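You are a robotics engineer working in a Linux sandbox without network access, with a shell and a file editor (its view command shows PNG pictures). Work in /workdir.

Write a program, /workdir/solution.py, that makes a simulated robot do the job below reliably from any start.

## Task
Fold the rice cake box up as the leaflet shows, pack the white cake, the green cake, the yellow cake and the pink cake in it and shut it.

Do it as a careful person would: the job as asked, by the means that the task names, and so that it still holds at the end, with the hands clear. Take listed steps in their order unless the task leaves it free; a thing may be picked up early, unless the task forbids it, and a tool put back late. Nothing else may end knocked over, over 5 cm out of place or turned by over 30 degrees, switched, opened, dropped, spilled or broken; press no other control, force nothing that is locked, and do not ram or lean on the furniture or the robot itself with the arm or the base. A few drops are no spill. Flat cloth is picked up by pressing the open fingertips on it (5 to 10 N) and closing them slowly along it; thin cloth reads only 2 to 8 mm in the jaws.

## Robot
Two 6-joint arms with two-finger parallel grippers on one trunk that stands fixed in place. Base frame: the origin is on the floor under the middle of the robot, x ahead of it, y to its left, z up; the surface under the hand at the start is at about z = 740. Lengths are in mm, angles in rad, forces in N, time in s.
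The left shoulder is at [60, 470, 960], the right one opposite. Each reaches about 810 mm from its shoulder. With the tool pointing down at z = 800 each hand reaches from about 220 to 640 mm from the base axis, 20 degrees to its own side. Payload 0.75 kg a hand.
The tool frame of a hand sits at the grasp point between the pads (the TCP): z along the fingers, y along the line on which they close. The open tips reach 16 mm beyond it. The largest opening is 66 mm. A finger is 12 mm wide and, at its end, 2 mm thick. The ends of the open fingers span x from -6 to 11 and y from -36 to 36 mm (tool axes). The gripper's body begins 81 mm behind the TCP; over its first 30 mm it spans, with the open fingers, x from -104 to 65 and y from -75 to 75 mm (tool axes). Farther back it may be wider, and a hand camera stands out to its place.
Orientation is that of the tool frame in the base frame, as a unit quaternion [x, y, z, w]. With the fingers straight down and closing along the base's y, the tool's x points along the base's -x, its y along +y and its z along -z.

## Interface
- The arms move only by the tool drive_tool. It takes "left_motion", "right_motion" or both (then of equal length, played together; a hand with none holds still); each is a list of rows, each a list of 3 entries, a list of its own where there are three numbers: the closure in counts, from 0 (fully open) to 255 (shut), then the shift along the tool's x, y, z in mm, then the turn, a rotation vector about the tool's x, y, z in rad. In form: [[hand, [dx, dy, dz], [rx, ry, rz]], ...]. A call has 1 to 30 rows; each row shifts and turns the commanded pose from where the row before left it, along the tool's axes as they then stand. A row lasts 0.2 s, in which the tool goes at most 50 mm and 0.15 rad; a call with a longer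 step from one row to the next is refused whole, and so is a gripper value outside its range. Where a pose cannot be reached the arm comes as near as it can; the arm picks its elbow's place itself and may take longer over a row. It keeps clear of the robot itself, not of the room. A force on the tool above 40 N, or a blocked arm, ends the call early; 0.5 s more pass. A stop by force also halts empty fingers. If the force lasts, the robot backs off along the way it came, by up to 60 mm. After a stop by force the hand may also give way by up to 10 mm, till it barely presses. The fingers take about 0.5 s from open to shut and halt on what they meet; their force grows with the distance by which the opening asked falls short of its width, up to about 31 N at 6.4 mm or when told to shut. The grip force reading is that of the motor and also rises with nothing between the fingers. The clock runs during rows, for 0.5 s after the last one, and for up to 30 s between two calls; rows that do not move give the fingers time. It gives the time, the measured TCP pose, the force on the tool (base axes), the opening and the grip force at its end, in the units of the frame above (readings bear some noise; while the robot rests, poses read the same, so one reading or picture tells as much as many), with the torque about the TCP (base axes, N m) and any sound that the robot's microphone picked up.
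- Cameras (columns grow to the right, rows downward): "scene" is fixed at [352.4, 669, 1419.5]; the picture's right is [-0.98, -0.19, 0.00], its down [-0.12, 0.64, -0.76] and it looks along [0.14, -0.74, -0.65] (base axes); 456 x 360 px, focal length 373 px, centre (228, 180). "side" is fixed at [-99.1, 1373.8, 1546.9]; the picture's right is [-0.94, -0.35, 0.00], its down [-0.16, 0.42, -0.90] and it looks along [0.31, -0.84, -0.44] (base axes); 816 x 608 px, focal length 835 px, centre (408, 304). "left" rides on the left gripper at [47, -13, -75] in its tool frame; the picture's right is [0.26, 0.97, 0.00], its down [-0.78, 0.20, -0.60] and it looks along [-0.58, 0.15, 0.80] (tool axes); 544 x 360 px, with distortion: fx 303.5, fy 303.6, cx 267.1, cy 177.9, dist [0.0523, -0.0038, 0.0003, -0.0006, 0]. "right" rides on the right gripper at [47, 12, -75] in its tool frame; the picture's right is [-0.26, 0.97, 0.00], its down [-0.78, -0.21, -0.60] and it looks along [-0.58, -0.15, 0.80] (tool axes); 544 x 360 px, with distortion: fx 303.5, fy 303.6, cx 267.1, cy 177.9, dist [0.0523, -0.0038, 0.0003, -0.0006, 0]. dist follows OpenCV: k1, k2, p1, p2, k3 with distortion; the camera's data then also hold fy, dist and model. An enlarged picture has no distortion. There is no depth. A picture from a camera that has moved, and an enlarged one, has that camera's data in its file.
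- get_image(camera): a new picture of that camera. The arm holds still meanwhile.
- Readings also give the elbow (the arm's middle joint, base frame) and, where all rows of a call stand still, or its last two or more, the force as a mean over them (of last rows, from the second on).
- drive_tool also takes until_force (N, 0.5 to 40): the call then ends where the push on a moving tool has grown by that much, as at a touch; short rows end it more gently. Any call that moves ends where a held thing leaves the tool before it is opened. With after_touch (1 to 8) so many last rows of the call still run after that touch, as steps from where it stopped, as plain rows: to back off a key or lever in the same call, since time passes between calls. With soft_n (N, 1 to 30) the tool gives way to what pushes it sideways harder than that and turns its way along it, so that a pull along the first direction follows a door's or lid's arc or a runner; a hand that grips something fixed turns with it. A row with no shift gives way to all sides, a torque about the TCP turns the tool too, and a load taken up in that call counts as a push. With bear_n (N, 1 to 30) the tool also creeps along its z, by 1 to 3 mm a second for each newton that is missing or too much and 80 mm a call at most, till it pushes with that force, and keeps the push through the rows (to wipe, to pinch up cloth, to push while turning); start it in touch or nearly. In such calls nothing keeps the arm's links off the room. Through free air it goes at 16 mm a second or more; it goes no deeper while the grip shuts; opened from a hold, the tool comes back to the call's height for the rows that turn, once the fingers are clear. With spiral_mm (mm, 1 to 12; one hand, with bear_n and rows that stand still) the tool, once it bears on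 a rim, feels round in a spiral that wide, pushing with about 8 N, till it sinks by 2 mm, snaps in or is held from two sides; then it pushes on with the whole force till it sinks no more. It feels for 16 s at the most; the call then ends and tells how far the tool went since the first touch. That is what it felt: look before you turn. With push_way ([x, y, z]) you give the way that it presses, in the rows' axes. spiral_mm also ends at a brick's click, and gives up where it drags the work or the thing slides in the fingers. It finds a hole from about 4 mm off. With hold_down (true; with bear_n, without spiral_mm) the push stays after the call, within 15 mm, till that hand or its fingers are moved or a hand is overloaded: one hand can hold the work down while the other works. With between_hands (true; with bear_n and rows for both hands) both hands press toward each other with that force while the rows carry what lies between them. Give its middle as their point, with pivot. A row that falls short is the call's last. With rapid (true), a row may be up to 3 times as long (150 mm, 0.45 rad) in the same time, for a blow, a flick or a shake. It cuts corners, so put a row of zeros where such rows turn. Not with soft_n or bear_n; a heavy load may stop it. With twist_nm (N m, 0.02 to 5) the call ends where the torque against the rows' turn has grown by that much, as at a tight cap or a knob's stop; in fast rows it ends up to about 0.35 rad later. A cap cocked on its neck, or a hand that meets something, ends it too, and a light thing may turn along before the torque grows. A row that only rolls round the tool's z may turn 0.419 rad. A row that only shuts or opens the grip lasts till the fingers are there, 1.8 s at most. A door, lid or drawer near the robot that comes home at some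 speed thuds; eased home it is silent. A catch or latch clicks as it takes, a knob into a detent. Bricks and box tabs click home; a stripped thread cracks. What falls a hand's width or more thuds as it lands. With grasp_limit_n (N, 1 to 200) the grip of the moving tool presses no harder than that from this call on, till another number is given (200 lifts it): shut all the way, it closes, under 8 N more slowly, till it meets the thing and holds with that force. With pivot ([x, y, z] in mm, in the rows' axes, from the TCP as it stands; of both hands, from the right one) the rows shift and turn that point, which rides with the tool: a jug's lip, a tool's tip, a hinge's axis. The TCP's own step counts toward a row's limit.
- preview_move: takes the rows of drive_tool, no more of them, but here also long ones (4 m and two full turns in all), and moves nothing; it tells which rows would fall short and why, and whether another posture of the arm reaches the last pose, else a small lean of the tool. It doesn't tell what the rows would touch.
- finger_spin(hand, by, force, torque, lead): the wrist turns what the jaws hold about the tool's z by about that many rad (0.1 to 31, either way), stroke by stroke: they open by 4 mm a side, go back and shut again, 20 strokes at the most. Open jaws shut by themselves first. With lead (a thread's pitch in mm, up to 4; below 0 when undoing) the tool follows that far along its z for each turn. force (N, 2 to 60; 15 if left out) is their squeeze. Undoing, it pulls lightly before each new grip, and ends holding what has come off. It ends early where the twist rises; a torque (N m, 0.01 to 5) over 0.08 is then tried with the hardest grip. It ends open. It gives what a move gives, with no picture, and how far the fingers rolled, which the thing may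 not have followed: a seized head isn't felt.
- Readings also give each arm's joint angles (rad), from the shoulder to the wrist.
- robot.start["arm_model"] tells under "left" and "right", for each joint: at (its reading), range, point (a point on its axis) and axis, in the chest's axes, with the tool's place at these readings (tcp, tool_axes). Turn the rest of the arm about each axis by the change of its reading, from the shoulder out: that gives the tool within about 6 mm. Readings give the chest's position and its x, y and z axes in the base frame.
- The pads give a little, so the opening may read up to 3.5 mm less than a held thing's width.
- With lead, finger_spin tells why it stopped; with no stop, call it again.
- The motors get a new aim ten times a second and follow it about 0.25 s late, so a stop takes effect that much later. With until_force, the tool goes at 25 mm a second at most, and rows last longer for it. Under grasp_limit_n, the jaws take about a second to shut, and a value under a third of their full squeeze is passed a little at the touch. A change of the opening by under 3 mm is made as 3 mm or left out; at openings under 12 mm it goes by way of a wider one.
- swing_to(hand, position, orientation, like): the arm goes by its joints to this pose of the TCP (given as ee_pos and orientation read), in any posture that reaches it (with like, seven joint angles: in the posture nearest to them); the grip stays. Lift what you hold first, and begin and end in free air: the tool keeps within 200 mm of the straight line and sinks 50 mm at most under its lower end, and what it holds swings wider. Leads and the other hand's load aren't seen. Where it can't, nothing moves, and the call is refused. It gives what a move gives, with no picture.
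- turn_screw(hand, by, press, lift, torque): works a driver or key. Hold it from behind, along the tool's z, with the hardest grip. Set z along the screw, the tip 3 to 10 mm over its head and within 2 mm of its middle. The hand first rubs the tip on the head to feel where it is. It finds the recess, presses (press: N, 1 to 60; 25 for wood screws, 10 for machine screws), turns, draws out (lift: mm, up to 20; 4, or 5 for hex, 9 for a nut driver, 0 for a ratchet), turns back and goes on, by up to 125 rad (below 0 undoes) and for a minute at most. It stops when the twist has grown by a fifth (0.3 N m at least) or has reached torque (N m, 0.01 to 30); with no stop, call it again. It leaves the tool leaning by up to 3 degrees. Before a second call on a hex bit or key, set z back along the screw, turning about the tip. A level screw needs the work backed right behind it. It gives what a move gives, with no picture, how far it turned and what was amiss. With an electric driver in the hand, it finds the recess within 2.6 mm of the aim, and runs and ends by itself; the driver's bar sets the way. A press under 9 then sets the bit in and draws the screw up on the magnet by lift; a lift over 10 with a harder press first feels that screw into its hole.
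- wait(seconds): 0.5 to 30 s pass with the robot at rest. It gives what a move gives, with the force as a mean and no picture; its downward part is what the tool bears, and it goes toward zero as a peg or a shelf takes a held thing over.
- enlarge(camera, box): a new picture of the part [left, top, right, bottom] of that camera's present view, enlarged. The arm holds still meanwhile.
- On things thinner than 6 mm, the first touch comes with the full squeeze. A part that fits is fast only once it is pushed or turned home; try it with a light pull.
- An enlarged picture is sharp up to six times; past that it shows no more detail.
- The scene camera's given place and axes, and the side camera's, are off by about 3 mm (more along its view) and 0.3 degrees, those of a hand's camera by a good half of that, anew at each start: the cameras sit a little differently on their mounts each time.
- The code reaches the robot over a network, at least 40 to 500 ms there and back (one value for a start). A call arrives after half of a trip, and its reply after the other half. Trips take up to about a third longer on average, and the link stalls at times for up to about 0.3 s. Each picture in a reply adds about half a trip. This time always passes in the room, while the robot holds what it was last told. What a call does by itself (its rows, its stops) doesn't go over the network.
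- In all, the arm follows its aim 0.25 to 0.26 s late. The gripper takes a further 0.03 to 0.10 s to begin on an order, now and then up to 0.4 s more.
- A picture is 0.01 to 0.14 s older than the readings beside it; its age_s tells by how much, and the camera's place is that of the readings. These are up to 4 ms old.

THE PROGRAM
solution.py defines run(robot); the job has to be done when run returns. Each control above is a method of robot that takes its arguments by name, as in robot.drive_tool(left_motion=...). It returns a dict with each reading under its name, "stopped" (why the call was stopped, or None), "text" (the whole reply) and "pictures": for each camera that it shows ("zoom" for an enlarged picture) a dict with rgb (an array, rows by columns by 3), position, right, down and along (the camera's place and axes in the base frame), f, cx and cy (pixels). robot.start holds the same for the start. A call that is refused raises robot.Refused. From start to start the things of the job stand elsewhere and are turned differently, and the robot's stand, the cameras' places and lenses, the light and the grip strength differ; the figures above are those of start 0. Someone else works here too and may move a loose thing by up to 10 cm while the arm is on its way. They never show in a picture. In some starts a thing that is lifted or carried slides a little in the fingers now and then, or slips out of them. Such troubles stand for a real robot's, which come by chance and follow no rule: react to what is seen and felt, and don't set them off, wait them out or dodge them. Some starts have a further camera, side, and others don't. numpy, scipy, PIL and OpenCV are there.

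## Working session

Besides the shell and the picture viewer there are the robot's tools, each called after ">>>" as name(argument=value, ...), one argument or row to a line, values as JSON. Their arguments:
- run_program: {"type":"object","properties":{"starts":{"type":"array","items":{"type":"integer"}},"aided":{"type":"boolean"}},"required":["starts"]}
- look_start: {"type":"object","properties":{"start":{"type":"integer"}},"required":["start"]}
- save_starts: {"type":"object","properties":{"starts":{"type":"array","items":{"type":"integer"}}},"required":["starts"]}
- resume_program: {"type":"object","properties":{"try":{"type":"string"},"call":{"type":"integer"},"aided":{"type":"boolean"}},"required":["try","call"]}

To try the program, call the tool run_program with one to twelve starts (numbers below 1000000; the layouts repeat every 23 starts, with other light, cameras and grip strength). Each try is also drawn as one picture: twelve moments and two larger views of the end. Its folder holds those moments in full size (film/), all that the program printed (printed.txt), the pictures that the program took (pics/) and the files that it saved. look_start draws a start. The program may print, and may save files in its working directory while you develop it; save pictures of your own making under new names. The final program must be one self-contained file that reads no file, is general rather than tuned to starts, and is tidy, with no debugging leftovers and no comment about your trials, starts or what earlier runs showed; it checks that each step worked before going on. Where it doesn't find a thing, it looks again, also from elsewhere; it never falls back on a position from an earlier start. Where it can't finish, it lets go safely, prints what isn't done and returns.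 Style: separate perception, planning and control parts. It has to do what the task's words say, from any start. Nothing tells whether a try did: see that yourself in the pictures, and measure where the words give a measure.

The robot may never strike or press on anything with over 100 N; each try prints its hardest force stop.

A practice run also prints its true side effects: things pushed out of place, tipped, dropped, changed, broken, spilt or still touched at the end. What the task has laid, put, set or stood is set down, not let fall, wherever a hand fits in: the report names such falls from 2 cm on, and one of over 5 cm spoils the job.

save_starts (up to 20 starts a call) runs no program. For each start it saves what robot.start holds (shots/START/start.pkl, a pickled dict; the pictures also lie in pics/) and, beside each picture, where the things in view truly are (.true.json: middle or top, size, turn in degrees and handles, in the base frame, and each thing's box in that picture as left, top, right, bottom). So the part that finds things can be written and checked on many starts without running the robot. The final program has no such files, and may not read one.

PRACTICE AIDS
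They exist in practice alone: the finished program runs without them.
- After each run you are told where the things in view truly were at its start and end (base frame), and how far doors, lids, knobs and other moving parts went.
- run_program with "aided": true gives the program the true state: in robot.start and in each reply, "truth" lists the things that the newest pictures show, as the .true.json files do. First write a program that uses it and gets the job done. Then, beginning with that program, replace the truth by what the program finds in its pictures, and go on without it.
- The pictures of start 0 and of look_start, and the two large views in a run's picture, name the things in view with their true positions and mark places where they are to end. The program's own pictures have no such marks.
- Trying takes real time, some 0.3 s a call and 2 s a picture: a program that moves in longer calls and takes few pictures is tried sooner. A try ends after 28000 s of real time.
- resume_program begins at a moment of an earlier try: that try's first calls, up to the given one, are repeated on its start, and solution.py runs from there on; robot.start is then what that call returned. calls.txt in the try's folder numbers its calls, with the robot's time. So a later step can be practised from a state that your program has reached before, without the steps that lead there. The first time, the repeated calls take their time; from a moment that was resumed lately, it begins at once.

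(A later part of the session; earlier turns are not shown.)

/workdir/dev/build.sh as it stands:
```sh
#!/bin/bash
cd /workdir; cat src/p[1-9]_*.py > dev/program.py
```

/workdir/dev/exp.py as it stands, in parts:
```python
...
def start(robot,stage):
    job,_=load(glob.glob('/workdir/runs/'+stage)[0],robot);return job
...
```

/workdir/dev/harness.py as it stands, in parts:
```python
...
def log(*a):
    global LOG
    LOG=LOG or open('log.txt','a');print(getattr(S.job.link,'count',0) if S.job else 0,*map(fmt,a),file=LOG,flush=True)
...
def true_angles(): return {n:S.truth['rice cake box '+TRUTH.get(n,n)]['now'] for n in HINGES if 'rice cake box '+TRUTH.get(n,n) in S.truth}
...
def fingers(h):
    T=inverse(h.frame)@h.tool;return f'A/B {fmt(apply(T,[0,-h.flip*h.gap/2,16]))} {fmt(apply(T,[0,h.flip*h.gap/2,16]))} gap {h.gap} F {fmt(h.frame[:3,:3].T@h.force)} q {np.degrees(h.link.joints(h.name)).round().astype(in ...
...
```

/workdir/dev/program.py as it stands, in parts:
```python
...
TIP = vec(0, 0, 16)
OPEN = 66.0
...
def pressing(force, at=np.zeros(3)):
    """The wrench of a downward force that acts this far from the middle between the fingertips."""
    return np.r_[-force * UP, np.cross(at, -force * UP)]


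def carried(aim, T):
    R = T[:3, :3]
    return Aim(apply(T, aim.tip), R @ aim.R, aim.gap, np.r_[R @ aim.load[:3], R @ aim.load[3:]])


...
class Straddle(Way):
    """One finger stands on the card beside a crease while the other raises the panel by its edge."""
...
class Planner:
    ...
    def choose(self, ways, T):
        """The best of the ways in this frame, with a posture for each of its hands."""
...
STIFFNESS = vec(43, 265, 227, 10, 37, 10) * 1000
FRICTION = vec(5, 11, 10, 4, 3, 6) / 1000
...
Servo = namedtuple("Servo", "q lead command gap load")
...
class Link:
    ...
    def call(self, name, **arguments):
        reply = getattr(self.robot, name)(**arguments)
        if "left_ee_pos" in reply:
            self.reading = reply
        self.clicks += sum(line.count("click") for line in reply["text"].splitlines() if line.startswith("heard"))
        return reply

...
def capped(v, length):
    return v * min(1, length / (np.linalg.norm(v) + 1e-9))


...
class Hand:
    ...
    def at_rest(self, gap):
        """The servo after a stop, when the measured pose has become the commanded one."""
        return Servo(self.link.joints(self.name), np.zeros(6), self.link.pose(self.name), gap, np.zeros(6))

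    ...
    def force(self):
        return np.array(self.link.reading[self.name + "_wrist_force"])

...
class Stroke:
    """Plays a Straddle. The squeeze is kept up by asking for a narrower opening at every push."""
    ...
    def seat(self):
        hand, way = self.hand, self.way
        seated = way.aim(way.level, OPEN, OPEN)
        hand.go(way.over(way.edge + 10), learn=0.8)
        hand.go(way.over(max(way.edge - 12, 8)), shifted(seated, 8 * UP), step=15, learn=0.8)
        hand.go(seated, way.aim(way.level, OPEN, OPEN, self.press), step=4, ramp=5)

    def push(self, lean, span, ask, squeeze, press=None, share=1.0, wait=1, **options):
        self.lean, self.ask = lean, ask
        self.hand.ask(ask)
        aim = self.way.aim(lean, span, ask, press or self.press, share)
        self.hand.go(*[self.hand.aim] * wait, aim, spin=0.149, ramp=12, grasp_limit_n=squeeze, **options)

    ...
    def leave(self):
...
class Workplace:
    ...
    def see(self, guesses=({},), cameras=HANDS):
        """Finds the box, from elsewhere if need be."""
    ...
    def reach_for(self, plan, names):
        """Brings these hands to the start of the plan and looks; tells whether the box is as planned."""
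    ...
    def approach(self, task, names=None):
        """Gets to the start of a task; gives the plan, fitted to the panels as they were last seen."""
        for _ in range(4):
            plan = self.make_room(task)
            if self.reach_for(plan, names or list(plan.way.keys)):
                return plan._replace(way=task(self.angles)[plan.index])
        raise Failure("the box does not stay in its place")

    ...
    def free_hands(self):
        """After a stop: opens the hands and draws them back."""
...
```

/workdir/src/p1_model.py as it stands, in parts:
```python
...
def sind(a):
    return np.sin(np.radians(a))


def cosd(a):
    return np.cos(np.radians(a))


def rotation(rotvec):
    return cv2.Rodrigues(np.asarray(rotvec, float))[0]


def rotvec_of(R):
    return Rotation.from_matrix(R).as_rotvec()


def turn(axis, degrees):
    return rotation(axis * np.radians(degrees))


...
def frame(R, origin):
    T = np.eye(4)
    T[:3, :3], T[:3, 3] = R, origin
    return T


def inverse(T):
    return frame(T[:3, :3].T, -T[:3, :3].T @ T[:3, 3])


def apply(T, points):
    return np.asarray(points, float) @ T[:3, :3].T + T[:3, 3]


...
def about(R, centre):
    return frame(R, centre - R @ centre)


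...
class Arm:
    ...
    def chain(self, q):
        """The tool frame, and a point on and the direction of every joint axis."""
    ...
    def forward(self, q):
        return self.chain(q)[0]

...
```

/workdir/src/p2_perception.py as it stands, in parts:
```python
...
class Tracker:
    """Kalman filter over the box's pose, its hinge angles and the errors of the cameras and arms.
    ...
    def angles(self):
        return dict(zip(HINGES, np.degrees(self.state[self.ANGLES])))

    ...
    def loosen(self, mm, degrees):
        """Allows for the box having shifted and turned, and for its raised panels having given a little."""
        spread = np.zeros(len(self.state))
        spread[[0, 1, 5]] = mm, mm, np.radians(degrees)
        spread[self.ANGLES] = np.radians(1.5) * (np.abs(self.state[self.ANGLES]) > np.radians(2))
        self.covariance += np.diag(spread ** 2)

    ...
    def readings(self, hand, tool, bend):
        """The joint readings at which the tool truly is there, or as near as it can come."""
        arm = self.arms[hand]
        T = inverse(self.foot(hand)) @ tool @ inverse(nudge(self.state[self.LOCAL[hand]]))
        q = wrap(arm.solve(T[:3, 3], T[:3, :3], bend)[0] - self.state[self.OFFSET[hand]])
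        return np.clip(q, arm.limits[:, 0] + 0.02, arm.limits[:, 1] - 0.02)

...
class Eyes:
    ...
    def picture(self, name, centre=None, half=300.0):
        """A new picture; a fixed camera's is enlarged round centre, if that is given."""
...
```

```bash
cd /workdir; cat src/p2_perception.py; cat dev/exp.py | head -60; nproc; free -g | head -2
```

```text
# ======================================================================================
# Perception
# ======================================================================================

LIT = 3.9
Fit = namedtuple("Fit", "state covariance agree seen")
Match = namedtuple("Match", "panel local normal target reach noise weight")


class Cake(namedtuple("Cake", "x y yaw floor score")):
    @property
    def frame(self):
        return frame(turn(UP, self.yaw), (self.x, self.y, self.floor))


class Picture:
    """A camera picture as redness, blueness and brightness, all on a log scale."""

    def __init__(self, name, data, q=None):
        self.name, self.q = name, q
        self.focal = vec(data["f"], data.get("fy", data["f"]))
        self.centre = vec(data["cx"], data["cy"]) - 0.5
        self.distortion = data.get("dist", np.zeros(5))
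        R = np.column_stack([data["right"], data["down"], data["along"]])
        self.nominal = self.pose = frame(Rotation.from_matrix(R).as_matrix(), data["position"])
        rgb = cv2.GaussianBlur(data["rgb"].astype("f4"), (0, 0), 0.7) + 12
        self.colour = np.log(np.dstack([rgb[..., 0] / rgb[..., 1], rgb[..., 2] / rgb[..., 1], rgb.mean(axis=2)]))
        self.size = vec(*rgb.shape[1::-1])

    @property
    def eye(self):
        return self.pose[:3, 3]

    def project(self, points):
        """Pixels of the points; those behind or far beside the lens land outside the picture."""
        p = (points - self.eye) @ self.pose[:3, :3]
        depth = np.maximum(p[..., 2], 1e-3)
        x, y = np.clip(p[..., 0] / depth, -3, 3), np.clip(p[..., 1] / depth, -3, 3)
        r2 = np.minimum(x * x + y * y, 4)
        k1, k2, p1, p2, _ = self.distortion
        gain = 1 + k1 * r2 + k2 * r2 * r2
        return self.centre + self.focal * np.stack([x * gain + 2 * p1 * x * y + p2 * (r2 + 2 * x * x),
                                                    y * gain + p1 * (r2 + 2 * y * y) + 2 * p2 * x * y], axis=-1)

    def covers(self, pixels, border=4):
        return np.all((pixels > border) & (pixels < self.size - 1 - border), axis=-1)

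    def shadow(self, points, z):
        """Where the rays through the points meet the level z."""
        rays = points - self.eye
        return (self.eye + rays * ((z - self.eye[2]) / np.minimum(rays[:, 2], -1e-3))[:, None])[:, :2]

    def from_above(self, image, centre, half, step, z):
        """The image laid onto the level z, on a grid of 2 * half + 1 cells indexed by x and y."""
        x, y = np.meshgrid(*(c + step * np.arange(-half, half + 1) for c in centre[:2]), indexing="ij")
        return sample(image, self.project(np.dstack([x, y, np.full(x.shape, z)])))


def sample(image, pixels):
    """The image at a two-dimensional array of pixels, zero outside it."""
    return cv2.remap(image.astype("f4", copy=False), pixels.astype("f4"), None, cv2.INTER_LINEAR)


def block(start, size=6):
    return slice(start, start + size)


class Tracker:
    """Kalman filter over the box's pose, its hinge angles and the errors of the cameras and arms.

    It is fed with the box's edges as the pictures show them. Each arm has errors in its joint
    readings, its camera mount and its foot, and a small one that changes with the posture.
    """

    BOX, ANGLES = block(0), block(6, 14)
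    FIXED = {"scene": block(20), "side": block(26)}
    OFFSET, MOUNT, FOOT, LOCAL = ({"left": block(32 + i), "right": block(56 + i)} for i in (0, 6, 12, 18))
    LOCAL_SPREAD = vec(1.2, 1.2, 1.2, 0.005, 0.005, 0.005)

    def __init__(self, arms):
        self.arms, self.postures = arms, {}
        self.state, spread = np.zeros(80), np.full(80, 0.002)
        spread[self.BOX] = 30, 30, 0.2, 0.001, 0.001, 0.2
        for part in self.FIXED.values():
            spread[part] = 3, 3, 4, 0.005, 0.005, 0.005
        for hand in HANDS:
            spread[self.OFFSET[hand]] = 0.02, 0.015, 0.02, 0.05, 0.04, 0.05
            spread[self.MOUNT[hand]] = 1.3, 1.3, 1.3, 0.003, 0.003, 0.003
            spread[self.FOOT[hand]] = 2, 2, 2, 0.004, 0.004, 0.002
            spread[self.LOCAL[hand]] = self.LOCAL_SPREAD
        self.covariance = np.diag(spread ** 2)

    @property
    def box(self):
        x = self.state
        return frame(rotation([x[3], x[4], 0]) @ rotation([0, 0, x[5]]), x[:3] + TABLE * UP)

    @property
    def angles(self):
        return dict(zip(HINGES, np.degrees(self.state[self.ANGLES])))

    @property
    def frames(self):
        return panel_frames(self.box, self.angles)

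    def assume(self, index, value, spread):
        self.covariance[index, :] = self.covariance[:, index] = 0
        self.state[index], self.covariance[index, index] = value, spread ** 2

    def assume_place(self, place, mm, degrees):
        self.assume(0, place[0], mm)
        self.assume(1, place[1], mm)
        self.assume(5, np.radians(place[2]), np.radians(degrees))

    def assume_angle(self, name, angle, spread):
        self.assume(self.ANGLES.start + HINGES.index(name), np.radians(angle), np.radians(spread))

    def loosen(self, mm, degrees):
        """Allows for the box having shifted and turned, and for its raised panels having given a little."""
        spread = np.zeros(len(self.state))
        spread[[0, 1, 5]] = mm, mm, np.radians(degrees)
        spread[self.ANGLES] = np.radians(1.5) * (np.abs(self.state[self.ANGLES]) > np.radians(2))
        self.covariance += np.diag(spread ** 2)

    def note_posture(self, hand, q):
        """Forgets the arm's posture-bound error as far as the posture has changed."""
        moved = np.linalg.norm((q - self.postures.get(hand, q)) * vec(1.5, 1.5, 1.5, 0.7, 0.7, 0.7))
        kept, part = np.exp(-moved / 0.7), self.LOCAL[hand]
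        self.state[part] *= kept
        self.covariance[part, :] *= kept
        self.covariance[:, part] *= kept
        self.covariance[part, part] += np.diag(self.LOCAL_SPREAD ** 2 * (1 - kept ** 2))
        self.postures[hand] = q

    def foot(self, hand):
        x = self.state[self.FOOT[hand]]
        return frame(np.eye(3), x[:3]) @ about(rotation(x[3:]), self.arms[hand].shoulder)

    def tool(self, hand, q):
        """Where the tool truly is at these joint readings."""
        offset, local = self.state[self.OFFSET[hand]], self.state[self.LOCAL[hand]]
        return self.foot(hand) @ self.arms[hand].forward(q + offset) @ nudge(local)

    def readings(self, hand, tool, bend):
        """The joint readings at which the tool truly is there, or as near as it can come."""
        arm = self.arms[hand]
        T = inverse(self.foot(hand)) @ tool @ inverse(nudge(self.state[self.LOCAL[hand]]))
        q = wrap(arm.solve(T[:3, 3], T[:3, :3], bend)[0] - self.state[self.OFFSET[hand]])
        return np.clip(q, arm.limits[:, 0] + 0.02, arm.limits[:, 1] - 0.02)

    def place(self, picture):
        """Corrects the picture's camera pose; gives the camera's twist for each state entry."""
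        moves, name = np.zeros((len(self.state), 6)), picture.name
        if name in self.FIXED:
            lens = self.FIXED[name]
            picture.pose = picture.nominal @ nudge(self.state[lens])
        else:
            arm, lens, tool = self.arms[name], self.MOUNT[name], self.tool(name, picture.q)
            picture.pose = tool @ inverse(arm.forward(picture.q)) @ picture.nominal @ nudge(self.state[lens])
            _, points, directions = arm.chain(picture.q + self.state[self.OFFSET[name]])
            moves[self.OFFSET[name]] = np.hstack([np.cross(points, directions), directions])
            moves[self.FOOT[name]] = twists(np.eye(3), arm.shoulder)
            moves[self.LOCAL[name]] = twists(tool[:3, :3], tool[:3, 3])
        moves[lens] = twists(picture.pose[:3, :3], picture.eye)
        return moves

    def jacobian(self, picture, frames, panel, points, normal):
        """The points' pixels, and how far each state entry moves them along the normals."""
        moves = -self.place(picture)
        moves[self.BOX] = twists(np.eye(3), frames[0, :3, 3])
        for row, (T, name) in enumerate(zip(frames[1:], HINGES), self.ANGLES.start):
            axis = T[:3, :3] @ PANELS[name].axis
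            moves[row] = np.r_[np.cross(apply(T, PANELS[name].pivot), axis), axis]
        pixels = picture.project(points)
        slope = np.stack([dot(picture.project(points + 0.1 * d) - pixels, normal) / 0.1 for d in np.eye(3)], axis=1)
        J = np.hstack([slope, np.cross(points, slope)]) @ moves.T
        J[:, self.ANGLES] *= MOVED_BY[panel]
        return pixels, J

    def match(self, picture, frames, limit):
        """Looks for each expected edge across itself; gives the finds and how many could be seen."""
        self.place(picture)
        edges = silhouette(picture.eye, frames)
        pixels = picture.project(edges.point)
        tangent = picture.project(edges.point + edges.along) - pixels
        scale = picture.focal[0] / np.maximum((edges.point - picture.eye) @ picture.pose[:3, 2], 1)
        usable = picture.covers(pixels) & (np.linalg.norm(tangent, axis=1) > 0.25 * scale)
        if usable.sum() < 5:
            return None, 0
        edges = Silhouette(*(a[usable] for a in edges))
        pixels, tangent, scale = pixels[usable], unit(tangent[usable]), scale[usable]
        normal = tangent[:, ::-1] * vec(-1, 1)
        normal *= np.sign(dot(normal, picture.project(edges.point + edges.across) - pixels))[:, None]
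        J = self.jacobian(picture, frames, edges.panel, edges.point, normal)[1]
        reach = np.clip(3 * np.sqrt(dot(J @ self.covariance, J)) + 1.5, 2.5, limit)
        offset, strength, lit = strongest_edges(picture, pixels, tangent, normal, reach, edges.on_table)
        noise = np.hypot(0.5, np.where(edges.on_table, 0.3, 1.2) * scale)
        weight = np.where(edges.on_table, 1, 0.5 if limit < 15 else 0.1)
        found = (edges.panel, edges.local, normal, pixels + normal * offset[:, None], reach, noise, weight)
        return Match(*(a[strength > 1] for a in found)), float(weight[lit].sum())

    def fit(self, pictures, rounds=7):
        """The update that these pictures would give; the filter itself is left as it was."""
        prior, prior_weight = self.state.copy(), np.linalg.inv(self.covariance)
        for limit in np.maximum(2.5, 50 * 0.55 ** np.arange(rounds)):
            frames = self.frames
            matches, seen = zip(*(self.match(picture, frames, limit) for picture in pictures))
            for iteration in range(3):
                weight, pull, agree = prior_weight.copy(), prior_weight @ (self.state - prior), 0.0
                frames = self.frames
                for picture, m in zip(pictures, matches):
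                    if m is None or len(m.panel) < 5:
                        continue
                    points = apply_each(frames[m.panel], m.local)
                    pixels, J = self.jacobian(picture, frames, m.panel, points, m.normal)
                    miss = dot(pixels - m.target, m.normal)
                    spread = np.maximum(m.noise, m.reach / 4 * 0.65 ** iteration)
                    trust = 0.5 * m.weight / (1 + (miss / spread) ** 2) ** 2 / spread ** 2
                    weight += (J.T * trust) @ J
                    pull += (J.T * trust) @ miss
                    agree += m.weight[np.abs(miss) < 1.5 * m.noise].sum()
                self.state = self.state - np.linalg.solve(weight, pull)
        covariance = np.linalg.inv(weight)
        state, self.state = self.state, prior
        return Fit(state, (covariance + covariance.T) / 2, agree, sum(seen))

    def update(self, pictures, guesses=({},)):
        """Takes in the pictures if the box is where it is expected.

        Each guess maps hinges to an angle and its spread; the one that fits best is taken.
        """
        state, covariance, fits = self.state, self.covariance, []
        for guess in guesses:
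            self.state, self.covariance = state.copy(), covariance.copy()
            for name, (angle, spread) in guess.items():
                self.assume_angle(name, angle, spread)
            fits.append(self.fit(pictures))
        best = max(fits, key=lambda fit: fit.agree - 0.4 * fit.seen)
        good = best.agree >= max(25, 0.45 * best.seen)
        self.state, self.covariance = best[:2] if good else (state, covariance)
        for picture in pictures:
            self.place(picture)
        return good


def strongest_edges(picture, pixels, tangent, normal, reach, on_table):
    """Offset and strength of the best edge along each normal, and whether the place is lit.

    Card is redder than the table; against other card only its brightness differs.
    """
    width = 3 if reach.max() > 6 else 2
    offsets = np.arange(-np.ceil(reach.max()) - width, np.ceil(reach.max()) + width + 0.1)
    lines = pixels[:, None] + normal[:, None] * offsets[None, :, None]
    profile = sum(sample(picture.colour, lines + tangent[:, None] * side) for side in (-2, 0, 2)) / 3
    sums = np.cumsum(np.pad(profile, ((0, 0), (1, 0), (0, 0))), axis=1)
    at = np.arange(width, len(offsets) - width)
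    offsets = offsets[at]
    inner, outer = (sums[:, at] - sums[:, at - width]) / width, (sums[:, at + width + 1] - sums[:, at + 1]) / width
    lit = (inner[..., 2] > LIT) & (outer[..., 2] > LIT) & picture.covers(lines[:, at], width)
    step = inner - outer
    strength = lit * np.where(on_table[:, None], step[..., 0] / 0.05, np.abs(step[..., 2]) / 0.08)
    nearness = (1 - 0.35 * np.abs(offsets) / reach[:, None]) * (np.abs(offsets) <= reach[:, None])
    best, rows = np.argmax(np.minimum(strength, 3 + 0.1 * strength) * nearness, axis=1), np.arange(len(pixels))
    for _ in range(3):
        best = np.clip(best, 1, len(offsets) - 2)
        before, here, after = (strength[rows, best + i] for i in (-1, 0, 1))
        peak = offsets[best] + np.clip(0.5 * (after - before) / np.maximum(2 * here - before - after, 1e-6), -1, 1)
        best = best + np.argmax([before, here + 1e-6, after], axis=0) - 1
    return peak, here, lit[:, len(offsets) // 2]


def search_box(pictures, angles, centre, reach, headings, step=4.0):
    """The place within reach of centre where the box's outline best fits the pictures."""
    size, cells = int(350 / step), int(reach / step)
    slopes = []
    for picture in pictures:
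        colour = picture.from_above(picture.colour, centre, size + cells, step, TABLE)
        lit = ndimage.binary_erosion(colour[..., 2] > LIT, iterations=2)
        slope = -np.dstack(np.gradient(cv2.GaussianBlur(colour[..., 0], (0, 0), 0.8))) * lit[..., None]
        slope /= np.maximum(np.linalg.norm(slope, axis=2, keepdims=True), 0.03)
        slopes.append(cv2.GaussianBlur(slope.astype("f4"), (0, 0), 0.8))
    finds = []
    for heading in headings:
        frames, score = panel_frames(on_table(*centre[:2], heading), angles), 0
        for picture, slope in zip(pictures, slopes):
            edges = silhouette(picture.eye, frames)
            at, ahead, out = (picture.shadow(edges.point + d, TABLE) for d in (0, edges.along, edges.across))
            normal = unit(ahead - at)[:, ::-1] * vec(-1, 1)
            normal *= np.sign(dot(normal, out - at))[:, None]
            cell = np.round((at - centre[:2]) / step).astype(int) + size
            keep = edges.on_table & np.all((cell >= 0) & (cell <= 2 * size), axis=1)
            template = np.zeros((2 * size + 1, 2 * size + 1, 2), "f4")
            np.add.at(template, tuple(cell[keep].T), normal[keep])
            score = score + cv2.matchTemplate(slope, template, cv2.TM_CCORR)
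        cell = vec(*np.unravel_index(score.argmax(), score.shape))
        finds.append((score.max(), *(centre[:2] + (cell - cells) * step), heading))
    return vec(*max(finds)[1:])


def table_colour(picture, frames):
    """The colour of the table round the box, or None where too little of it shows."""
    edges = silhouette(picture.eye, frames)
    pixels = picture.project((edges.point + 15 * edges.across)[edges.on_table])
    pixels = pixels[picture.covers(pixels)].astype(int)
    colours = picture.colour[pixels[:, 1], pixels[:, 0]]
    colours = colours[colours[:, 2] > LIT + 0.4]
    return np.median(colours, axis=0) if len(colours) >= 50 else None


def bare_table(picture, table):
    """The pixels that show the table."""
    red, blue, light = np.moveaxis(cv2.GaussianBlur(picture.colour, (0, 0), 1.0) - table, 2, 0)
    mask = ((np.abs(red) < 0.04) & (np.abs(blue) < 0.055) & (light > -0.6) & (light < 0.3)).astype("u1")
    mask = cv2.morphologyEx(mask, cv2.MORPH_OPEN, np.ones((5, 5), "u1"))
    return cv2.morphologyEx(mask, cv2.MORPH_CLOSE, np.ones((3, 3), "u1"))


def cake_evidence(picture, table, name):
    """+1 where a pixel has the cake's colour, -1 where it has not, 0 where it is too dark to tell."""
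    red, blue, _ = np.moveaxis(picture.colour - table, 2, 0)
    member = {
        "white": (blue > 0.025) & (red > 0.0) & (red < 0.19) & (red < 0.06 + 2 * blue),
        "green": (blue < -0.13) & (red < 0.07),
        "yellow": (red > 0.09) & (blue < -0.06 - 1.3 * red),
        "pink": (red > 0.21) & (blue > 0.05) & (red < 0.25 + 2.2 * blue),
    }[name]
    lit = picture.colour[..., 2] > (LIT + 0.4 if name == "white" else LIT)
    return np.where(member, 1.0, -1.0) * lit


def cake_template(picture, centre, yaw, top, step, size):
    """A cake's outline as the camera sees it at the level of its top: +1 within, -1 round it."""
    radius = 4.0
    corners = np.array(list(itertools.product((-0.5, 0.5), (-0.5, 0.5), (-1, 0))))
    corners = corners * (vec(*CAKE_SIZE) - 2 * radius) - radius * UP
    points = picture.shadow(corners @ turn(UP, yaw).T + vec(*centre[:2], top), top)
    hull = cv2.convexHull(np.round(((points - centre[:2]) / step + size)[:, ::-1] * 16).clip(-1e5, 1e5).astype("i4"))
    outside = cv2.fillConvexPoly(np.ones((2 * size + 1, 2 * size + 1), "u1"), hull, 0, shift=4)
    depth = radius - (cv2.distanceTransform(outside, cv2.DIST_L2, 5) + 0.5 * outside) * step
    within, around = depth > 0, (depth <= 0) & (depth > -12)
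    return (within / within.sum() - around / max(around.sum(), 1)).astype("f4") / 2


def search_cake(views, name, centre, floor, reach, step, yaws):
    """The cake's best place near centre in views of (picture, table colour); its score is 1 at most."""
    size, cells, top = int(80 / step), int(reach / step), floor + CAKE_SIZE[2]
    maps = [picture.from_above(cake_evidence(picture, table, name), centre, size + cells, step, top)
            for picture, table in views]
    finds = []
    for yaw in yaws:
        scores = np.array([
            cv2.matchTemplate(evidence, cake_template(picture, centre, yaw, top, step, size), cv2.TM_CCORR)
            for (picture, _), evidence in zip(views, maps)])
        cell = np.unravel_index(scores.sum(axis=0).argmax(), scores.shape[1:])
        each = scores[:, cell[0], cell[1]]
        finds.append((each.sum(), Cake(*(centre[:2] + (vec(*cell) - cells) * step), yaw, floor, each.max())))
    return max(finds)[1]


class Room:
    """The obstacles on the table: whatever no picture shows to be clear, and the robot's stand."""

    CORNER, CELL, SHAPE = vec(0, -700, TABLE), 10.0, (95, 140, 40)
    EDGE = 210.0

    def __init__(self):
        self.cells = self.CORNER + self.CELL * np.moveaxis(np.indices(self.SHAPE, "f4"), 0, -1)
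        self.heights = np.zeros(self.SHAPE[:2])
        self.measure([])

    def carve(self, views, frames, cakes):
        """Finds the height of every place from views of (picture, table colour) of the flat blank."""
        levels = self.cells[:, :, ::2]
        clear = np.zeros(levels.shape[:3], bool)
        for picture, table in views:
            pixels = picture.project(levels).reshape(len(levels), -1, 2)
            clear |= (sample(bare_table(picture, table), pixels) > 0.9).reshape(clear.shape)
        heights = np.where(clear.any(axis=2), clear.argmax(axis=2), levels.shape[2]) * 2 * self.CELL
        ground = self.cells[:, :, 0]
        from_blank = apply(inverse(frames[0]), ground.reshape(-1, 3))
        blank = sum(in_polygon(panel.outline, from_blank) for panel in PANELS.values()).reshape(heights.shape)
        heights[ndimage.binary_dilation(blank) | (ground[..., 0] < self.EDGE)] = 0
        heights *= ndimage.binary_opening(heights > 0, np.ones((3, 3)))
        board = np.linalg.norm(ground[..., :2] - np.mean([cake[:2] for cake in cakes], axis=0), axis=2) < 185
        self.heights = np.where(board, np.minimum(heights, BOARD_THICKNESS + 8), heights)
        self.measure(cakes)

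    def measure(self, cakes):
        """Works out the distance from every cell to the nearest obstacle."""
        solid = self.cells[..., 2] < TABLE + self.heights[..., None]
        solid |= np.all((self.cells >= STAND_LOW - 4) & (self.cells <= STAND_HIGH), axis=-1)
        for cake in cakes:
            near = np.linalg.norm(self.cells[..., :2] - cake[:2], axis=-1) < 32
            solid |= near & (self.cells[..., 2] < cake.floor + CAKE_SIZE[2])
        self.distance = ndimage.distance_transform_edt(~solid, sampling=self.CELL).astype("f4")

    def clearance(self, points):
        cells = np.moveaxis((points - self.CORNER) / self.CELL, -1, 0)
        return ndimage.map_coordinates(self.distance, cells, order=1, mode="nearest") - 2

    def raised(self, x, y):
        return self.heights[tuple(np.round((vec(x, y) - self.CORNER[:2]) / self.CELL).astype(int))] > 0


class Eyes:
    """Takes pictures and finds the box and the cakes in them."""

    def __init__(self, link, tracker):
        self.link, self.tracker = link, tracker
        start = link.reading["pictures"]
        self.fixed = {name: Picture(name, start[name]) for name in Tracker.FIXED if name in start}
        self.mounts = {hand: inverse(tracker.arms[hand].forward(link.joints(hand))) @ Picture(hand, start[hand]).pose
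                       for hand in HANDS}
        self.table = {}

    def picture(self, name, centre=None, half=300.0):
        """A new picture; a fixed camera's is enlarged round centre, if that is given."""
        if name in self.fixed and centre is not None:
            whole = self.fixed[name]
            depth = max((centre - whole.eye) @ whole.pose[:3, 2], 1)
            extent = whole.size * min(0.5, whole.focal[0] * half / depth / whole.size[0])
            middle = np.clip(whole.project(centre), extent, whole.size - extent)
            box = [int(round(v)) for v in (*(middle - extent), *(middle + extent))]
            picture = Picture(name, self.link.call("enlarge", camera=name, box=box)["pictures"]["zoom"])
        else:
            picture = Picture(name, self.link.call("get_image", camera=name)["pictures"][name])
        if name in HANDS:
            picture.q = self.link.joints(name)
            self.tracker.note_posture(name, picture.q)
        self.tracker.place(picture)
        return picture

    def pictures(self, names, half=300.0):
        centre = edge_points(self.tracker.frames).mean(axis=0)
        return [self.picture(name, centre, half) for name in names]

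    def track(self, pictures, guesses=({},)):
        """Follows the box into these pictures; tells whether it was found."""
        if not self.tracker.update(pictures, guesses):
            return False
        for picture in pictures:
            colour = table_colour(picture, self.tracker.frames)
            if colour is not None:
                self.table.setdefault(picture.name, []).append(colour)
        return True

    def search(self, pictures, centre, reach, headings, guesses=({},)):
        """Finds the box anew; tells whether it was found."""
        before = place_of(self.tracker.box)
        angles = {**self.tracker.angles, **{name: angle for name, (angle, _) in guesses[0].items()}}
        self.tracker.assume_place(search_box(pictures, angles, centre, reach, headings), 6, 2)
        found = self.track(pictures, guesses)
        if not found:
            self.tracker.assume_place(before, 10, 4)
        return found

    def views(self, pictures):
        """The pictures whose camera's table colour is known, each with that colour."""
        for picture in pictures:
            self.tracker.place(picture)
        return [(p, np.median(self.table[p.name], axis=0)) for p in pictures if p.name in self.table]

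    def find_cake(self, name, pictures, centre, reach, floor_at):
        """The cake within reach of centre, or None; floor_at(x, y) tells what it would lie on."""
        views, centre = self.views(pictures), vec(*centre[:2])
        cake = search_cake(views, name, centre, floor_at(*centre), reach, 3.0, (0, 30, 60))
        for reach, step, yaws in ((24, 2.0, np.arange(-45, 45, 9)), (6, 1.0, np.arange(-9, 10, 3))):
            cake = search_cake(views, name, vec(*cake[:2]), floor_at(*cake[:2]), reach, step, cake.yaw + yaws)
        return cake if cake.score > 0.5 else None
from harness import *
import harness
def start(robot,stage):
    job,_=load(glob.glob('/workdir/runs/'+stage)[0],robot);return job
def zoom(job,hand,sign,tag,half=45):
    """enlarged view of a fingertip; sign is the tool y side"""
    h=job.hands[hand];T=inverse(job.eyes.mounts[hand]);p=apply(T,[0,sign*29,14]);c=vec(267+303.5*p[0]/p[2],178+303.5*p[1]/p[2])
    r=job.link.call('enlarge',camera=hand,box=[int(c[0]-half*1.5),int(c[1]-half),int(c[0]+half*1.5),int(c[1]+half)])
    im=r['pictures']['zoom']['rgb'][...,::-1];cv2.imwrite(f'z{job.link.count:03d}_{tag}.png',np.clip((im/255.)**.6*255,0,255).astype('u1'))
    t=true_angles();return t
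def creep(robot):
    job=start(robot,'054_start0/stage02*');name='right side'
    plan=job.approach(partial(Straddle.ways,name));way=plan.way;hand=job.hands['left'];s=Stroke(hand,way);s.seat()
    sign=hand.flip
    zoom(job,'left',sign,'seat')
    span=way.span;s.ask=span-5
    s.push(-4,span+1,s.ask-3.3,11,wait=0,hold=4,steady=True);t=zoom(job,'left',sign,'m4');log(fingers(hand),hand.squeeze,t[name])
    for l in(-1,2,5,5,8,11,14):
        s.push(l,hand.gap-.3,s.ask-3.3,11,wait=0);t=zoom(job,'left',sign,f'l{l}');log(l,fingers(hand),hand.squeeze,t[name])
        if hand.gap<52: break
    s.leave()
def trial(job,name,S0,S1,leans,press=23,l0=-4,tag=''):
    plan=job.approach(partial(Straddle.ways,name));way=plan.way;hand=job.hands[next(iter(way.keys))];s=Stroke(hand,way);s.press=press;s.seat()
    span=way.span;s.ask=span-5
    s.push(l0,span+1,s.ask-3.3,S0,wait=0,hold=4,steady=True)
    for i,l in enumerate(leans):
        g=hand.gap;s.push(l,g-.2,s.ask-3.3,S1[i] if np.ndim(S1) else S1,wait=0)
        if hand.gap<g-4: break
    log('TRIAL',tag,name,S0,S1,' '.join(s.trace));s.leave();job.tracker.loosen(5,2);job.see([{name:(a,7)} for a in(0,10,20)])
def squeezes(robot):
    job=start(robot,'054_start0/stage02*');name='right side'
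    for S in(5,7,25,18,14):
        trial(job,name,S,S,(0,2,4,6,8,10,12))
    trial(job,name,8,(10,12,14,16,18,18,18,18,18),(0,3,6,9,12,15,18,22,26))
def raw(way,lean,span,gap,press,share):
    half=span/2*way.crease.ray(lean);return way.aim(lean,span,gap)._replace(load=pressing(press,-share*half))
def trial2(job,name,S0,S1,leans,l1=-6,press=28,share=-.6,pics=False,press2=24):
    plan=job.approach(partial(Straddle.ways,name));way=plan.way;hand=job.hands[next(iter(way.keys))];s=Stroke(hand,way);s.press=16;s.seat()
    span=way.span;s.ask=span-5
    s.push(-4,span+1,s.ask-3.3,S0,wait=0,hold=4,steady=True)
    if pics: zoom(job,hand.name,hand.flip,'closed',30)
    hand.go(raw(way,l1,hand.gap,s.ask,press,share),ramp=4,hold=2);log('dug',fingers(hand),hand.squeeze)
    if pics: zoom(job,hand.name,hand.flip,'dug',30)
    s.press=press2
    for i,l in enumerate(leans):
        g=hand.gap;s.push(l,g-.2,s.ask-3.3,S1[i] if np.ndim(S1) else S1,wait=0)
        if pics and i<1: zoom(job,hand.name,hand.flip,f'l{l}',30)
        if hand.gap<g-4: break
    log('TRIAL',name,S0,S1,l1,press,share,' '.join(s.trace));s.leave();job.tracker.loosen(5,2);job.see([{name:(a,7)} for a in(0,10,20)])
def dig(robot):
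    job=start(robot,'054_start0/stage02*');name='right side'
    trial2(job,name,6,9,(1,5,8,10,12),pics=True)
    trial2(job,name,6,13,(1,5,8,10,12),l1=-8,press=30,share=-.8,pics=True)
    trial2(job,name,6,11,(1,5,8,11,14,18,22),l1=-8,press=30,share=-.8)
def trial3(job,name,S0,S1,leans,want=30,pics=False):
    plan=job.approach(partial(Straddle.ways,name));way=plan.way;hand=job.hands[next(iter(way.keys))];s=Stroke(hand,way);s.press=21;s.seat()
    span=way.span;s.ask=span-5
    for n,l in enumerate((-4,-3,-2.2,-1.5)):
        s.push(l,span+1,s.ask-3.3,S0,wait=0,hold=2 if n else 4,steady=True)
        if hand.gap<span+.3: break
2
               total        used        free      shared  buff/cache   available
Mem:               3           0           3           0           0           3
```

```bash
cd /workdir; cat >> dev/exp.py <<'EOF'

def rapid_rows(hand,aims,**opt):
    rows=[]
    for aim in aims:
        servo=hand.servo
        q, load = hand.readings(aim), carried(aim, hand.frame).load
        lead = np.clip(servo.lead + 3 * (q - servo.q), -FRICTION, FRICTION)
        tool, points, directions = hand.arm.chain(q + hand.tracker.state[Tracker.OFFSET[hand.name]])
        torque = np.cross(directions, apply(tool, TIP) - points) @ load[:3] + directions @ load[3:]
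        move = inverse(servo.command) @ hand.arm.forward(q + lead - hand.sag + torque / STIFFNESS)
        shift, spin = capped(move[:3, 3], 149), capped(rotvec_of(move[:3, :3]), 0.449)
        rows.append([int(round(np.clip(255 * (1 - aim.gap / OPEN), 0, 255))), shift.tolist(), spin.tolist()])
        hand.servo=Servo(q, lead, servo.command @ frame(rotation(spin), shift), aim.gap, load)
    r=hand.link.call('drive_tool',**{hand.name+'_motion':rows},**opt)
    if r['stopped']: hand.servo=hand.at_rest(hand.servo.gap)
def sweep(job,name,leans,rapid,S=11,press=23):
    plan=job.approach(partial(Straddle.ways,name));way=plan.way;hand=job.hands[next(iter(way.keys))];s=Stroke(hand,way);s.press=press;s.seat()
    span=way.span;s.ask=span-5
    for n,l in enumerate((-4,-3,-2.2,-1.5)):
        s.push(l,span+1,s.ask-3.3,S,wait=0,hold=2 if n else 4,steady=True)
        if hand.gap<span+1.5: break
    g=hand.gap;s.ask-=3.3
    rapid_rows(hand,[way.aim(l,g-1.5*(max(l,0)/30)**2,s.ask,press) for l in leans],grasp_limit_n=S,**({'rapid':True} if rapid else {}))
    s.lean=leans[-1];log('SWEEP',name,leans,rapid,' '.join(s.trace),'->',fingers(hand),hand.squeeze)
    job.eyes.picture(hand.name);log('true',true_angles()[name])
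    s.leave();job.tracker.loosen(5,2);job.see([{name:(a,7)} for a in(0,10,20)])
    return job.angles[name]>2
def sweeps(robot):
    job=start(robot,'054_start0/stage02*');name='right side'
    for leans,rapid in(((4,12,20,28),False),((4,12,20,28),False),((12,28),True),((12,28),True),((21,30),True)):
        if sweep(job,name,leans,rapid): break
EOF
cat > solution.py <<'EOF'
import sys; sys.path.insert(0,'/workdir/dev')
import exp
def run(robot): exp.sweeps(robot)
EOF
dev/build.sh; ls runs | tail -3
```

```text
061_start0
062_start0
063_start0
```

>>> resume_program(
  try="054_start0",
  call=171,
  aided=true,
)

```text
start 0: the program ran to its end; ended at 345 s after 60 calls; force stops 0; side effects: none; picture: runs/064_start0/film.png
truly, at the start (base frame, mm): rice cake box middle [314.0, 114.0, 741.0], turned -113.0 degrees; white cake middle [425.0, -285.0, 767.0], turned 56.0 degrees; rice cake box inside top [315.0, 113.0, 743.0], turned -113.0 degrees; green cake middle [476.0, -204.0, 767.0], turned 64.0 degrees; yellow cake middle [344.0, -234.0, 767.0], turned 52.0 degrees; pink cake middle [395.0, -153.0, 767.0], turned 60.0 degrees; rice cake box back wall middle [412.0, 72.0, 741.0], turned to -0.0 degrees (shut 90.0, open 0.0); rice cake box right side middle [270.0, 12.0, 741.0], turned to 0.0 degrees (shut 90.0, open 0.0); rice cake box right back ear middle [367.0, -30.0, 741.0], turned to 0.0 degrees (shut 90.0, open 0.0); cake board middle [410.0, -219.0, 746.0], turned 58.0 degrees; rice cake box left side middle [357.0, 216.0, 741.0], turned to 0.0 degrees (shut 90.0, open 0.0); rice cake box front wall middle [216.0, 156.0, 741.0], turned to -0.0 degrees (shut 90.0, open 0.0); rice cake box left back ear middle [455.0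, 174.0, 741.0], turned to 0.0 degrees (shut 90.0, open 0.0); rice cake box lid middle [504.0, 32.0, 741.0], turned to 0.0 degrees (shut 90.0, open 0.0); rice cake box right front ear middle [171.0, 54.0, 741.0], turned to -0.0 degrees (shut 90.0, open 0.0); rice cake box right lid wing middle [468.0, -62.0, 741.0], turned to 0.0 degrees (shut 90.0, open 0.0)
truly, at the end (base frame, mm): rice cake box middle [326.0, 101.0, 741.0], turned -110.0 degrees; white cake middle [425.0, -287.0, 767.0], turned 56.0 degrees; rice cake box inside top [328.0, 100.0, 743.0], turned -110.0 degrees; green cake middle [476.0, -205.0, 767.0], turned 64.0 degrees; yellow cake middle [344.0, -236.0, 767.0], turned 52.0 degrees; pink cake middle [395.0, -154.0, 767.0], turned 60.0 degrees; rice cake box right side middle [288.0, -3.0, 742.0], turned to 0.6 degrees (shut 90.0, open 0.0); rice cake box right back ear middle [387.0, -40.0, 742.0], turned to 0.3 degrees (shut 90.0, open 0.0); rice cake box right front ear middle [187.0, 34.0, 742.0], turned to 0.3 degrees (shut 90.0, open 0.0); rice cake box back wall middle [426.0, 65.0, 742.0], turned to 0.0 degrees (shut 90.0, open 0.0); rice cake box front wall middle [226.0, 138.0, 742.0], turned to 0.1 degrees (shut 90.0, open 0.0); rice cake box wall top middle [200.0, 147.0, 742.0], turned to -0.0 degrees (shut 90.0, open 0.0); rice cake box left side middle [357.0, 185.0, 766.0], turned to 84.4 degrees (shut 90.0, open 0.0); rice cake box inner wall middle [174.0, 157.0, 742.0], turned to -0.0 degrees (shut 90.0, open 0.0); rice cake box right lid wing middle [489.0, -66.0, 742.0], turned to 0.1 degrees (shut 90.0, open 0.0); rice cake box left back ear middle [457.0, 152.0, 766.0], turned to -7.6 degrees (shut 90.0, open 0.0)
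truly, parts that move: rice cake box back wall turns from 90 (shut) to 0 (open) degrees: -0 at the start, -0 to 0.1 on the way, 0 at the end; rice cake box right side turns from 90 (shut) to 0 (open) degrees: 0 at the start, 0 to 0.6 on the way, 0.6 at the end; rice cake box right back ear turns from 90 (shut) to 0 (open) degrees: 0 at the start, 0 to 0.4 on the way, 0.3 at the end; rice cake box left side turns from 90 (shut) to 0 (open) degrees: 0 at the start, 0 to 85.2 on the way, 84.4 at the end; rice cake box front wall turns from 90 (shut) to 0 (open) degrees: -0 at the start, -0 to 0.3 on the way, 0.1 at the end; rice cake box left back ear turns from 90 (shut) to 0 (open) degrees: 0 at the start, -7.6 to 0 on the way, -7.6 at the end; rice cake box lid turns from 90 (shut) to 0 (open) degrees: 0 at the start, 0 to 0 on the way, 0 at the end; rice cake box right front ear turns from 90 (shut) to 0 (open) degrees: -0 at the start, -0 to 0.3 on the way, 0.3 at the end
```

```bash
cd /workdir; cut -c1-260 runs/064_start0/log.txt
```

```text
171 reach Straddle m=22 l-1+1
174 look lr 230/300 [326 82 -18.5] err[-1.0 -5.0 -0.0] sL=86(85) feL=-8 beL=-8(-8)
177 seated 0 d=11 A/B [-2.2 -76 1.4] [-1.8 -140 -1.3] gap 64.4 F [1.2 0.8 22.9] q [66, 54, 61, -5, 68, 46]
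179 SWEEP right side (4, 12, 20, 28) False -4:59/9/26 -> A/B [-3.5 -72 2.3] [-7.7 -115 21.6] gap 46.9 F [5.9 -9.4 13.2] q [57, 41, 90, 29, 40, 7] 0.0
180 true 0.1
183 look lr 228/308,228/308,229/308 [327 89 -19.6] err[-2.0 -4.0 -1.0]
183 reach Straddle m=22 l-1+1
186 look lr 206/283 [327 89 -19.7] err[-2.0 -4.0 -1.0]
189 seated 0 d=11 A/B [-1.6 -76 1.6] [-0.1 -140 -1.3] gap 63.7 F [1.0 3.9 26.9] q [65, 54, 63, -4, 68, 45]
191 SWEEP right side (4, 12, 20, 28) False -4:59/9/24 -> A/B [-3.8 -79 1.9] [-8.2 -122 22.3] gap 47.9 F [6.1 -7.2 12.8] q [56, 41, 90, 31, 40, 4] 0.0
192 true 0.1
195 look lr 242/299,241/299,242/299 [325 90 -20.0] err[-2.0 -4.0 0.0]
195 reach Straddle m=22 l-1+1
198 look lr 214/306 [325 90 -20.0] err[-2.0 -4.0 0.0]
201 seated 0 d=11 A/B [-0.9 -77 0.9] [-0.1 -143 -1.6] gap 65.7 F [2.3 -0.8 26.8] q [65, 53, 65, -4, 66, 45]
203 SWEEP right side (12, 28) True -4:58/9/29 -> A/B [-2.0 -76 2.0] [-5.9 -120 22.6] gap 48.5 F [6.4 -7.9 15.3] q [56, 41, 91, 31, 40, 4] 0.0
204 true 0.5
207 look lr 251/327,252/327,252/328 [326 94 -20.2] err[-1.0 -4.0 -0.0]
207 reach Straddle m=22 l-1+1
210 look lr 218/290 [326 94 -20.2] err[-1.0 -4.0 -0.0]
213 seated 0 d=11 A/B [-1.6 -74 1.0] [-0.3 -138 -1.9] gap 64.7 F [0.0 5.1 25.9] q [65, 52, 66, -4, 66, 44]
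215 SWEEP right side (12, 28) True -4:61/9/25 -> A/B [-2.1 -77 2.1] [-6.3 -119 22.0] gap 46.9 F [8.3 -7.0 15.4] q [56, 41, 92, 32, 40, 2] 0.1
216 true 0.4
219 look lr 244/312,244/310,244/310 [325 94 -20.3] err[-1.0 -4.0 -0.0]
219 reach Straddle m=22 l-1+1
222 look lr 212/280 [325 94 -20.3] err[-1.0 -4.0 -0.0]
225 seated 0 d=11 A/B [-0.9 -75 1.2] [-0.2 -141 -1.4] gap 65.7 F [4.0 -2.3 27.7] q [65, 52, 67, -5, 65, 44]
227 SWEEP right side (21, 30) True -4:60/9/26 -> A/B [-2.1 -73 2.3] [-5.9 -114 23.2] gap 46.2 F [5.4 -7.4 16.3] q [55, 40, 94, 36, 39, -2] 0.1
228 true 0.6
231 look lr 256/334,257/334,258/335 [325 97 -20.3] err[-1.0 -4.0 -0.0]
```

```bash
cd /workdir; cat >> dev/exp.py <<'EOF'

class Var(Straddle):
    yaw=pitch=shift=0.0
    def __init__(s,hand,crease,angle,yaw=0,pitch=0,shift=0,flip=None):
        s.yaw,s.pitch,s.shift=yaw,pitch,shift
        if flip: s.flips=(flip,)
        Straddle.__init__(s,hand,crease,angle)
        s.keys={hand:s.keys[hand][:3]}
    def aim(s,lean,span,gap,press=0.0,share=1.0):
        a=Straddle.aim(s,lean,span,gap,press,share);c=s.crease
        stand=c.hinge-s.depth*c.out+CARD/2*UP;t=np.cross(UP,c.out)
        T=frame(np.eye(3),s.shift*t+5.5*abs(sind(s.pitch))*UP)@about(turn(UP,s.yaw)@turn(c.ray(lean),s.pitch),stand)
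        b=carried(a,T);arm=apply(T,stand)-b.tip
        low=-np.sign(s.pitch)*5.5*cosd(s.pitch)*t if abs(s.pitch)>2 else 0*t
        return b._replace(load=pressing(press,(0.4 if lean<0 else share)*arm+low))
def variant(job,name,hand='left',S=11,leans=(3,6,8,10,12),wobble=None,**k):
    ways=[Var(hand,Straddle.CREASES[name],0.0,**k)]
    plan=job.planner.choose(ways,job.tracker.box)
    if plan.margin<0: log('VAR',k,'out of reach',plan.margin);return
    job.reach_for(plan,[hand]);way=plan.way;h=job.hands[hand];s=Stroke(h,way);s.seat()
    span=way.span/cosd(way.yaw);s.ask=span-5
    for n,l in enumerate((-4,-3,-2.2,-1.5)):
        s.push(l,span+1,s.ask-3.3,wobble[0] if wobble else S,wait=0,hold=2 if n else 4,steady=True)
        if h.gap<span+1.5: break
    out=[]
    def true():
        job.eyes.picture(hand);return true_angles()[name]
    for l,y,p in (wobble[1] if wobble else ()):
        way.yaw,way.pitch=y,p;s.push(l,h.gap-.2,s.ask-3.3,wobble[0],wait=0);out.append(f'({l},{y},{p})g{h.gap:.0f}/{h.squeeze:.0f}={true():.1f}')
    for l in leans:
        g=h.gap;s.push(l,g-.2,s.ask-3.3,S,wait=0);t=true();out.append(f'{l}:g{h.gap:.0f}/{h.squeeze:.0f}/F{h.force[2]:.0f}={t:.1f}')
        if h.gap<g-4 or t>17: break
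    log('VAR',hand,h.flip,k,' '.join(out))
    s.leave();job.tracker.loosen(5,2);job.see([{name:(a,5)} for a in(0,8)])
def variants(robot):
    job=start(robot,'054_start0/stage02*');name='right side'
    for k in(dict(),dict(flip=1),dict(yaw=7),dict(yaw=-7),dict(pitch=15),dict(pitch=-15),dict(shift=50),dict(shift=-50),dict(hand='right')):
        try: variant(job,name,**k)
        except Stopped: job.free_hands();job.see()
    for sg in(1,-1):
        for y in (6,-6):
            try: variant(job,name,yaw=y,wobble=(5,[(-3,y,sg*18),(-3,-y,sg*18),(-3,-y,0),(-3,0,0)]))
            except Stopped: job.free_hands();job.see()
EOF
sed -i 's/exp.sweeps/exp.variants/' solution.py
```

```text
(no output)
```

>>> resume_program(
  try="054_start0",
  call=171,
  aided=true,
)

```text
start 0: the program ran to its end; ended at 576 s after 260 calls; force stops 0; side effects: none; picture: runs/065_start0/film.png
truly, at the start (base frame, mm): rice cake box middle [314.0, 114.0, 741.0], turned -113.0 degrees; white cake middle [425.0, -285.0, 767.0], turned 56.0 degrees; rice cake box inside top [315.0, 113.0, 743.0], turned -113.0 degrees; green cake middle [476.0, -204.0, 767.0], turned 64.0 degrees; yellow cake middle [344.0, -234.0, 767.0], turned 52.0 degrees; pink cake middle [395.0, -153.0, 767.0], turned 60.0 degrees; rice cake box back wall middle [412.0, 72.0, 741.0], turned to -0.0 degrees (shut 90.0, open 0.0); rice cake box right side middle [270.0, 12.0, 741.0], turned to 0.0 degrees (shut 90.0, open 0.0); rice cake box right back ear middle [367.0, -30.0, 741.0], turned to 0.0 degrees (shut 90.0, open 0.0); cake board middle [410.0, -219.0, 746.0], turned 58.0 degrees; rice cake box left side middle [357.0, 216.0, 741.0], turned to 0.0 degrees (shut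 90.0, open 0.0); rice cake box front wall middle [216.0, 156.0, 741.0], turned to -0.0 degrees (shut 90.0, open 0.0); rice cake box left back ear middle [455.0, 174.0, 741.0], turned to 0.0 degrees (shut 90.0, open 0.0); rice cake box lid middle [504.0, 32.0, 741.0], turned to 0.0 degrees (shut 90.0, open 0.0); rice cake box right front ear middle [171.0, 54.0, 741.0], turned to -0.0 degrees (shut 90.0, open 0.0); rice cake box right lid wing middle [468.0, -62.0, 741.0], turned to 0.0 degrees (shut 90.0, open 0.0)
truly, at the end (base frame, mm): rice cake box middle [354.0, 145.0, 742.0], turned -121.0 degrees; white cake middle [425.0, -287.0, 767.0], turned 56.0 degrees; rice cake box inside top [356.0, 144.0, 743.0], turned -121.0 degrees; green cake middle [476.0, -205.0, 767.0], turned 64.0 degrees; yellow cake middle [344.0, -236.0, 767.0], turned 52.0 degrees; pink cake middle [395.0, -154.0, 767.0], turned 60.0 degrees; rice cake box right side middle [296.0, 50.0, 742.0], turned to 0.1 degrees (shut 90.0, open 0.0); rice cake box right back ear middle [387.0, -5.0, 742.0], turned to 0.3 degrees (shut 90.0, open 0.0); rice cake box right front ear middle [205.0, 106.0, 742.0], turned to 0.4 degrees (shut 90.0, open 0.0); rice cake box back wall middle [445.0, 90.0, 742.0], turned to 0.0 degrees (shut 90.0, open 0.0); rice cake box front wall middle [263.0, 200.0, 742.0], turned to 0.0 degrees (shut 90.0, open 0.0); rice cake box wall top middle [240.0, 215.0, 742.0], turned to -0.0 degrees (shut 90.0, open 0.0); rice cake box right lid wing middle [481.0, -51.0, 742.0], turned to 0.1 degrees (shut 90.0, open 0.0); rice cake box left side middle [401.0, 221.0, 766.0], turned to 84.1 degrees (shut 90.0, open 0.0); rice cake box inner wall middle [216.0, 229.0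, 742.0], turned to -0.0 degrees (shut 90.0, open 0.0); rice cake box left back ear middle [492.0, 169.0, 765.0], turned to -7.6 degrees (shut 90.0, open 0.0)
truly, parts that move: rice cake box back wall turns from 90 (shut) to 0 (open) degrees: -0 at the start, -0 to 0.2 on the way, 0 at the end; rice cake box right side turns from 90 (shut) to 0 (open) degrees: 0 at the start, -0.1 to 14.5 on the way, 0.1 at the end; rice cake box right back ear turns from 90 (shut) to 0 (open) degrees: 0 at the start, 0 to 0.4 on the way, 0.3 at the end; rice cake box left side turns from 90 (shut) to 0 (open) degrees: 0 at the start, 0 to 85.2 on the way, 84.1 at the end; rice cake box front wall turns from 90 (shut) to 0 (open) degrees: -0 at the start, -0 to 0.5 on the way, 0 at the end; rice cake box left back ear turns from 90 (shut) to 0 (open) degrees: 0 at the start, -7.6 to 0 on the way, -7.6 at the end; rice cake box lid turns from 90 (shut) to 0 (open) degrees: 0 at the start, -0.1 to 0 on the way, -0 at the end; rice cake box right front ear turns from 90 (shut) to 0 (open) degrees: -0 at the start, -0 to 0.4 on the way, 0.4 at the end
```

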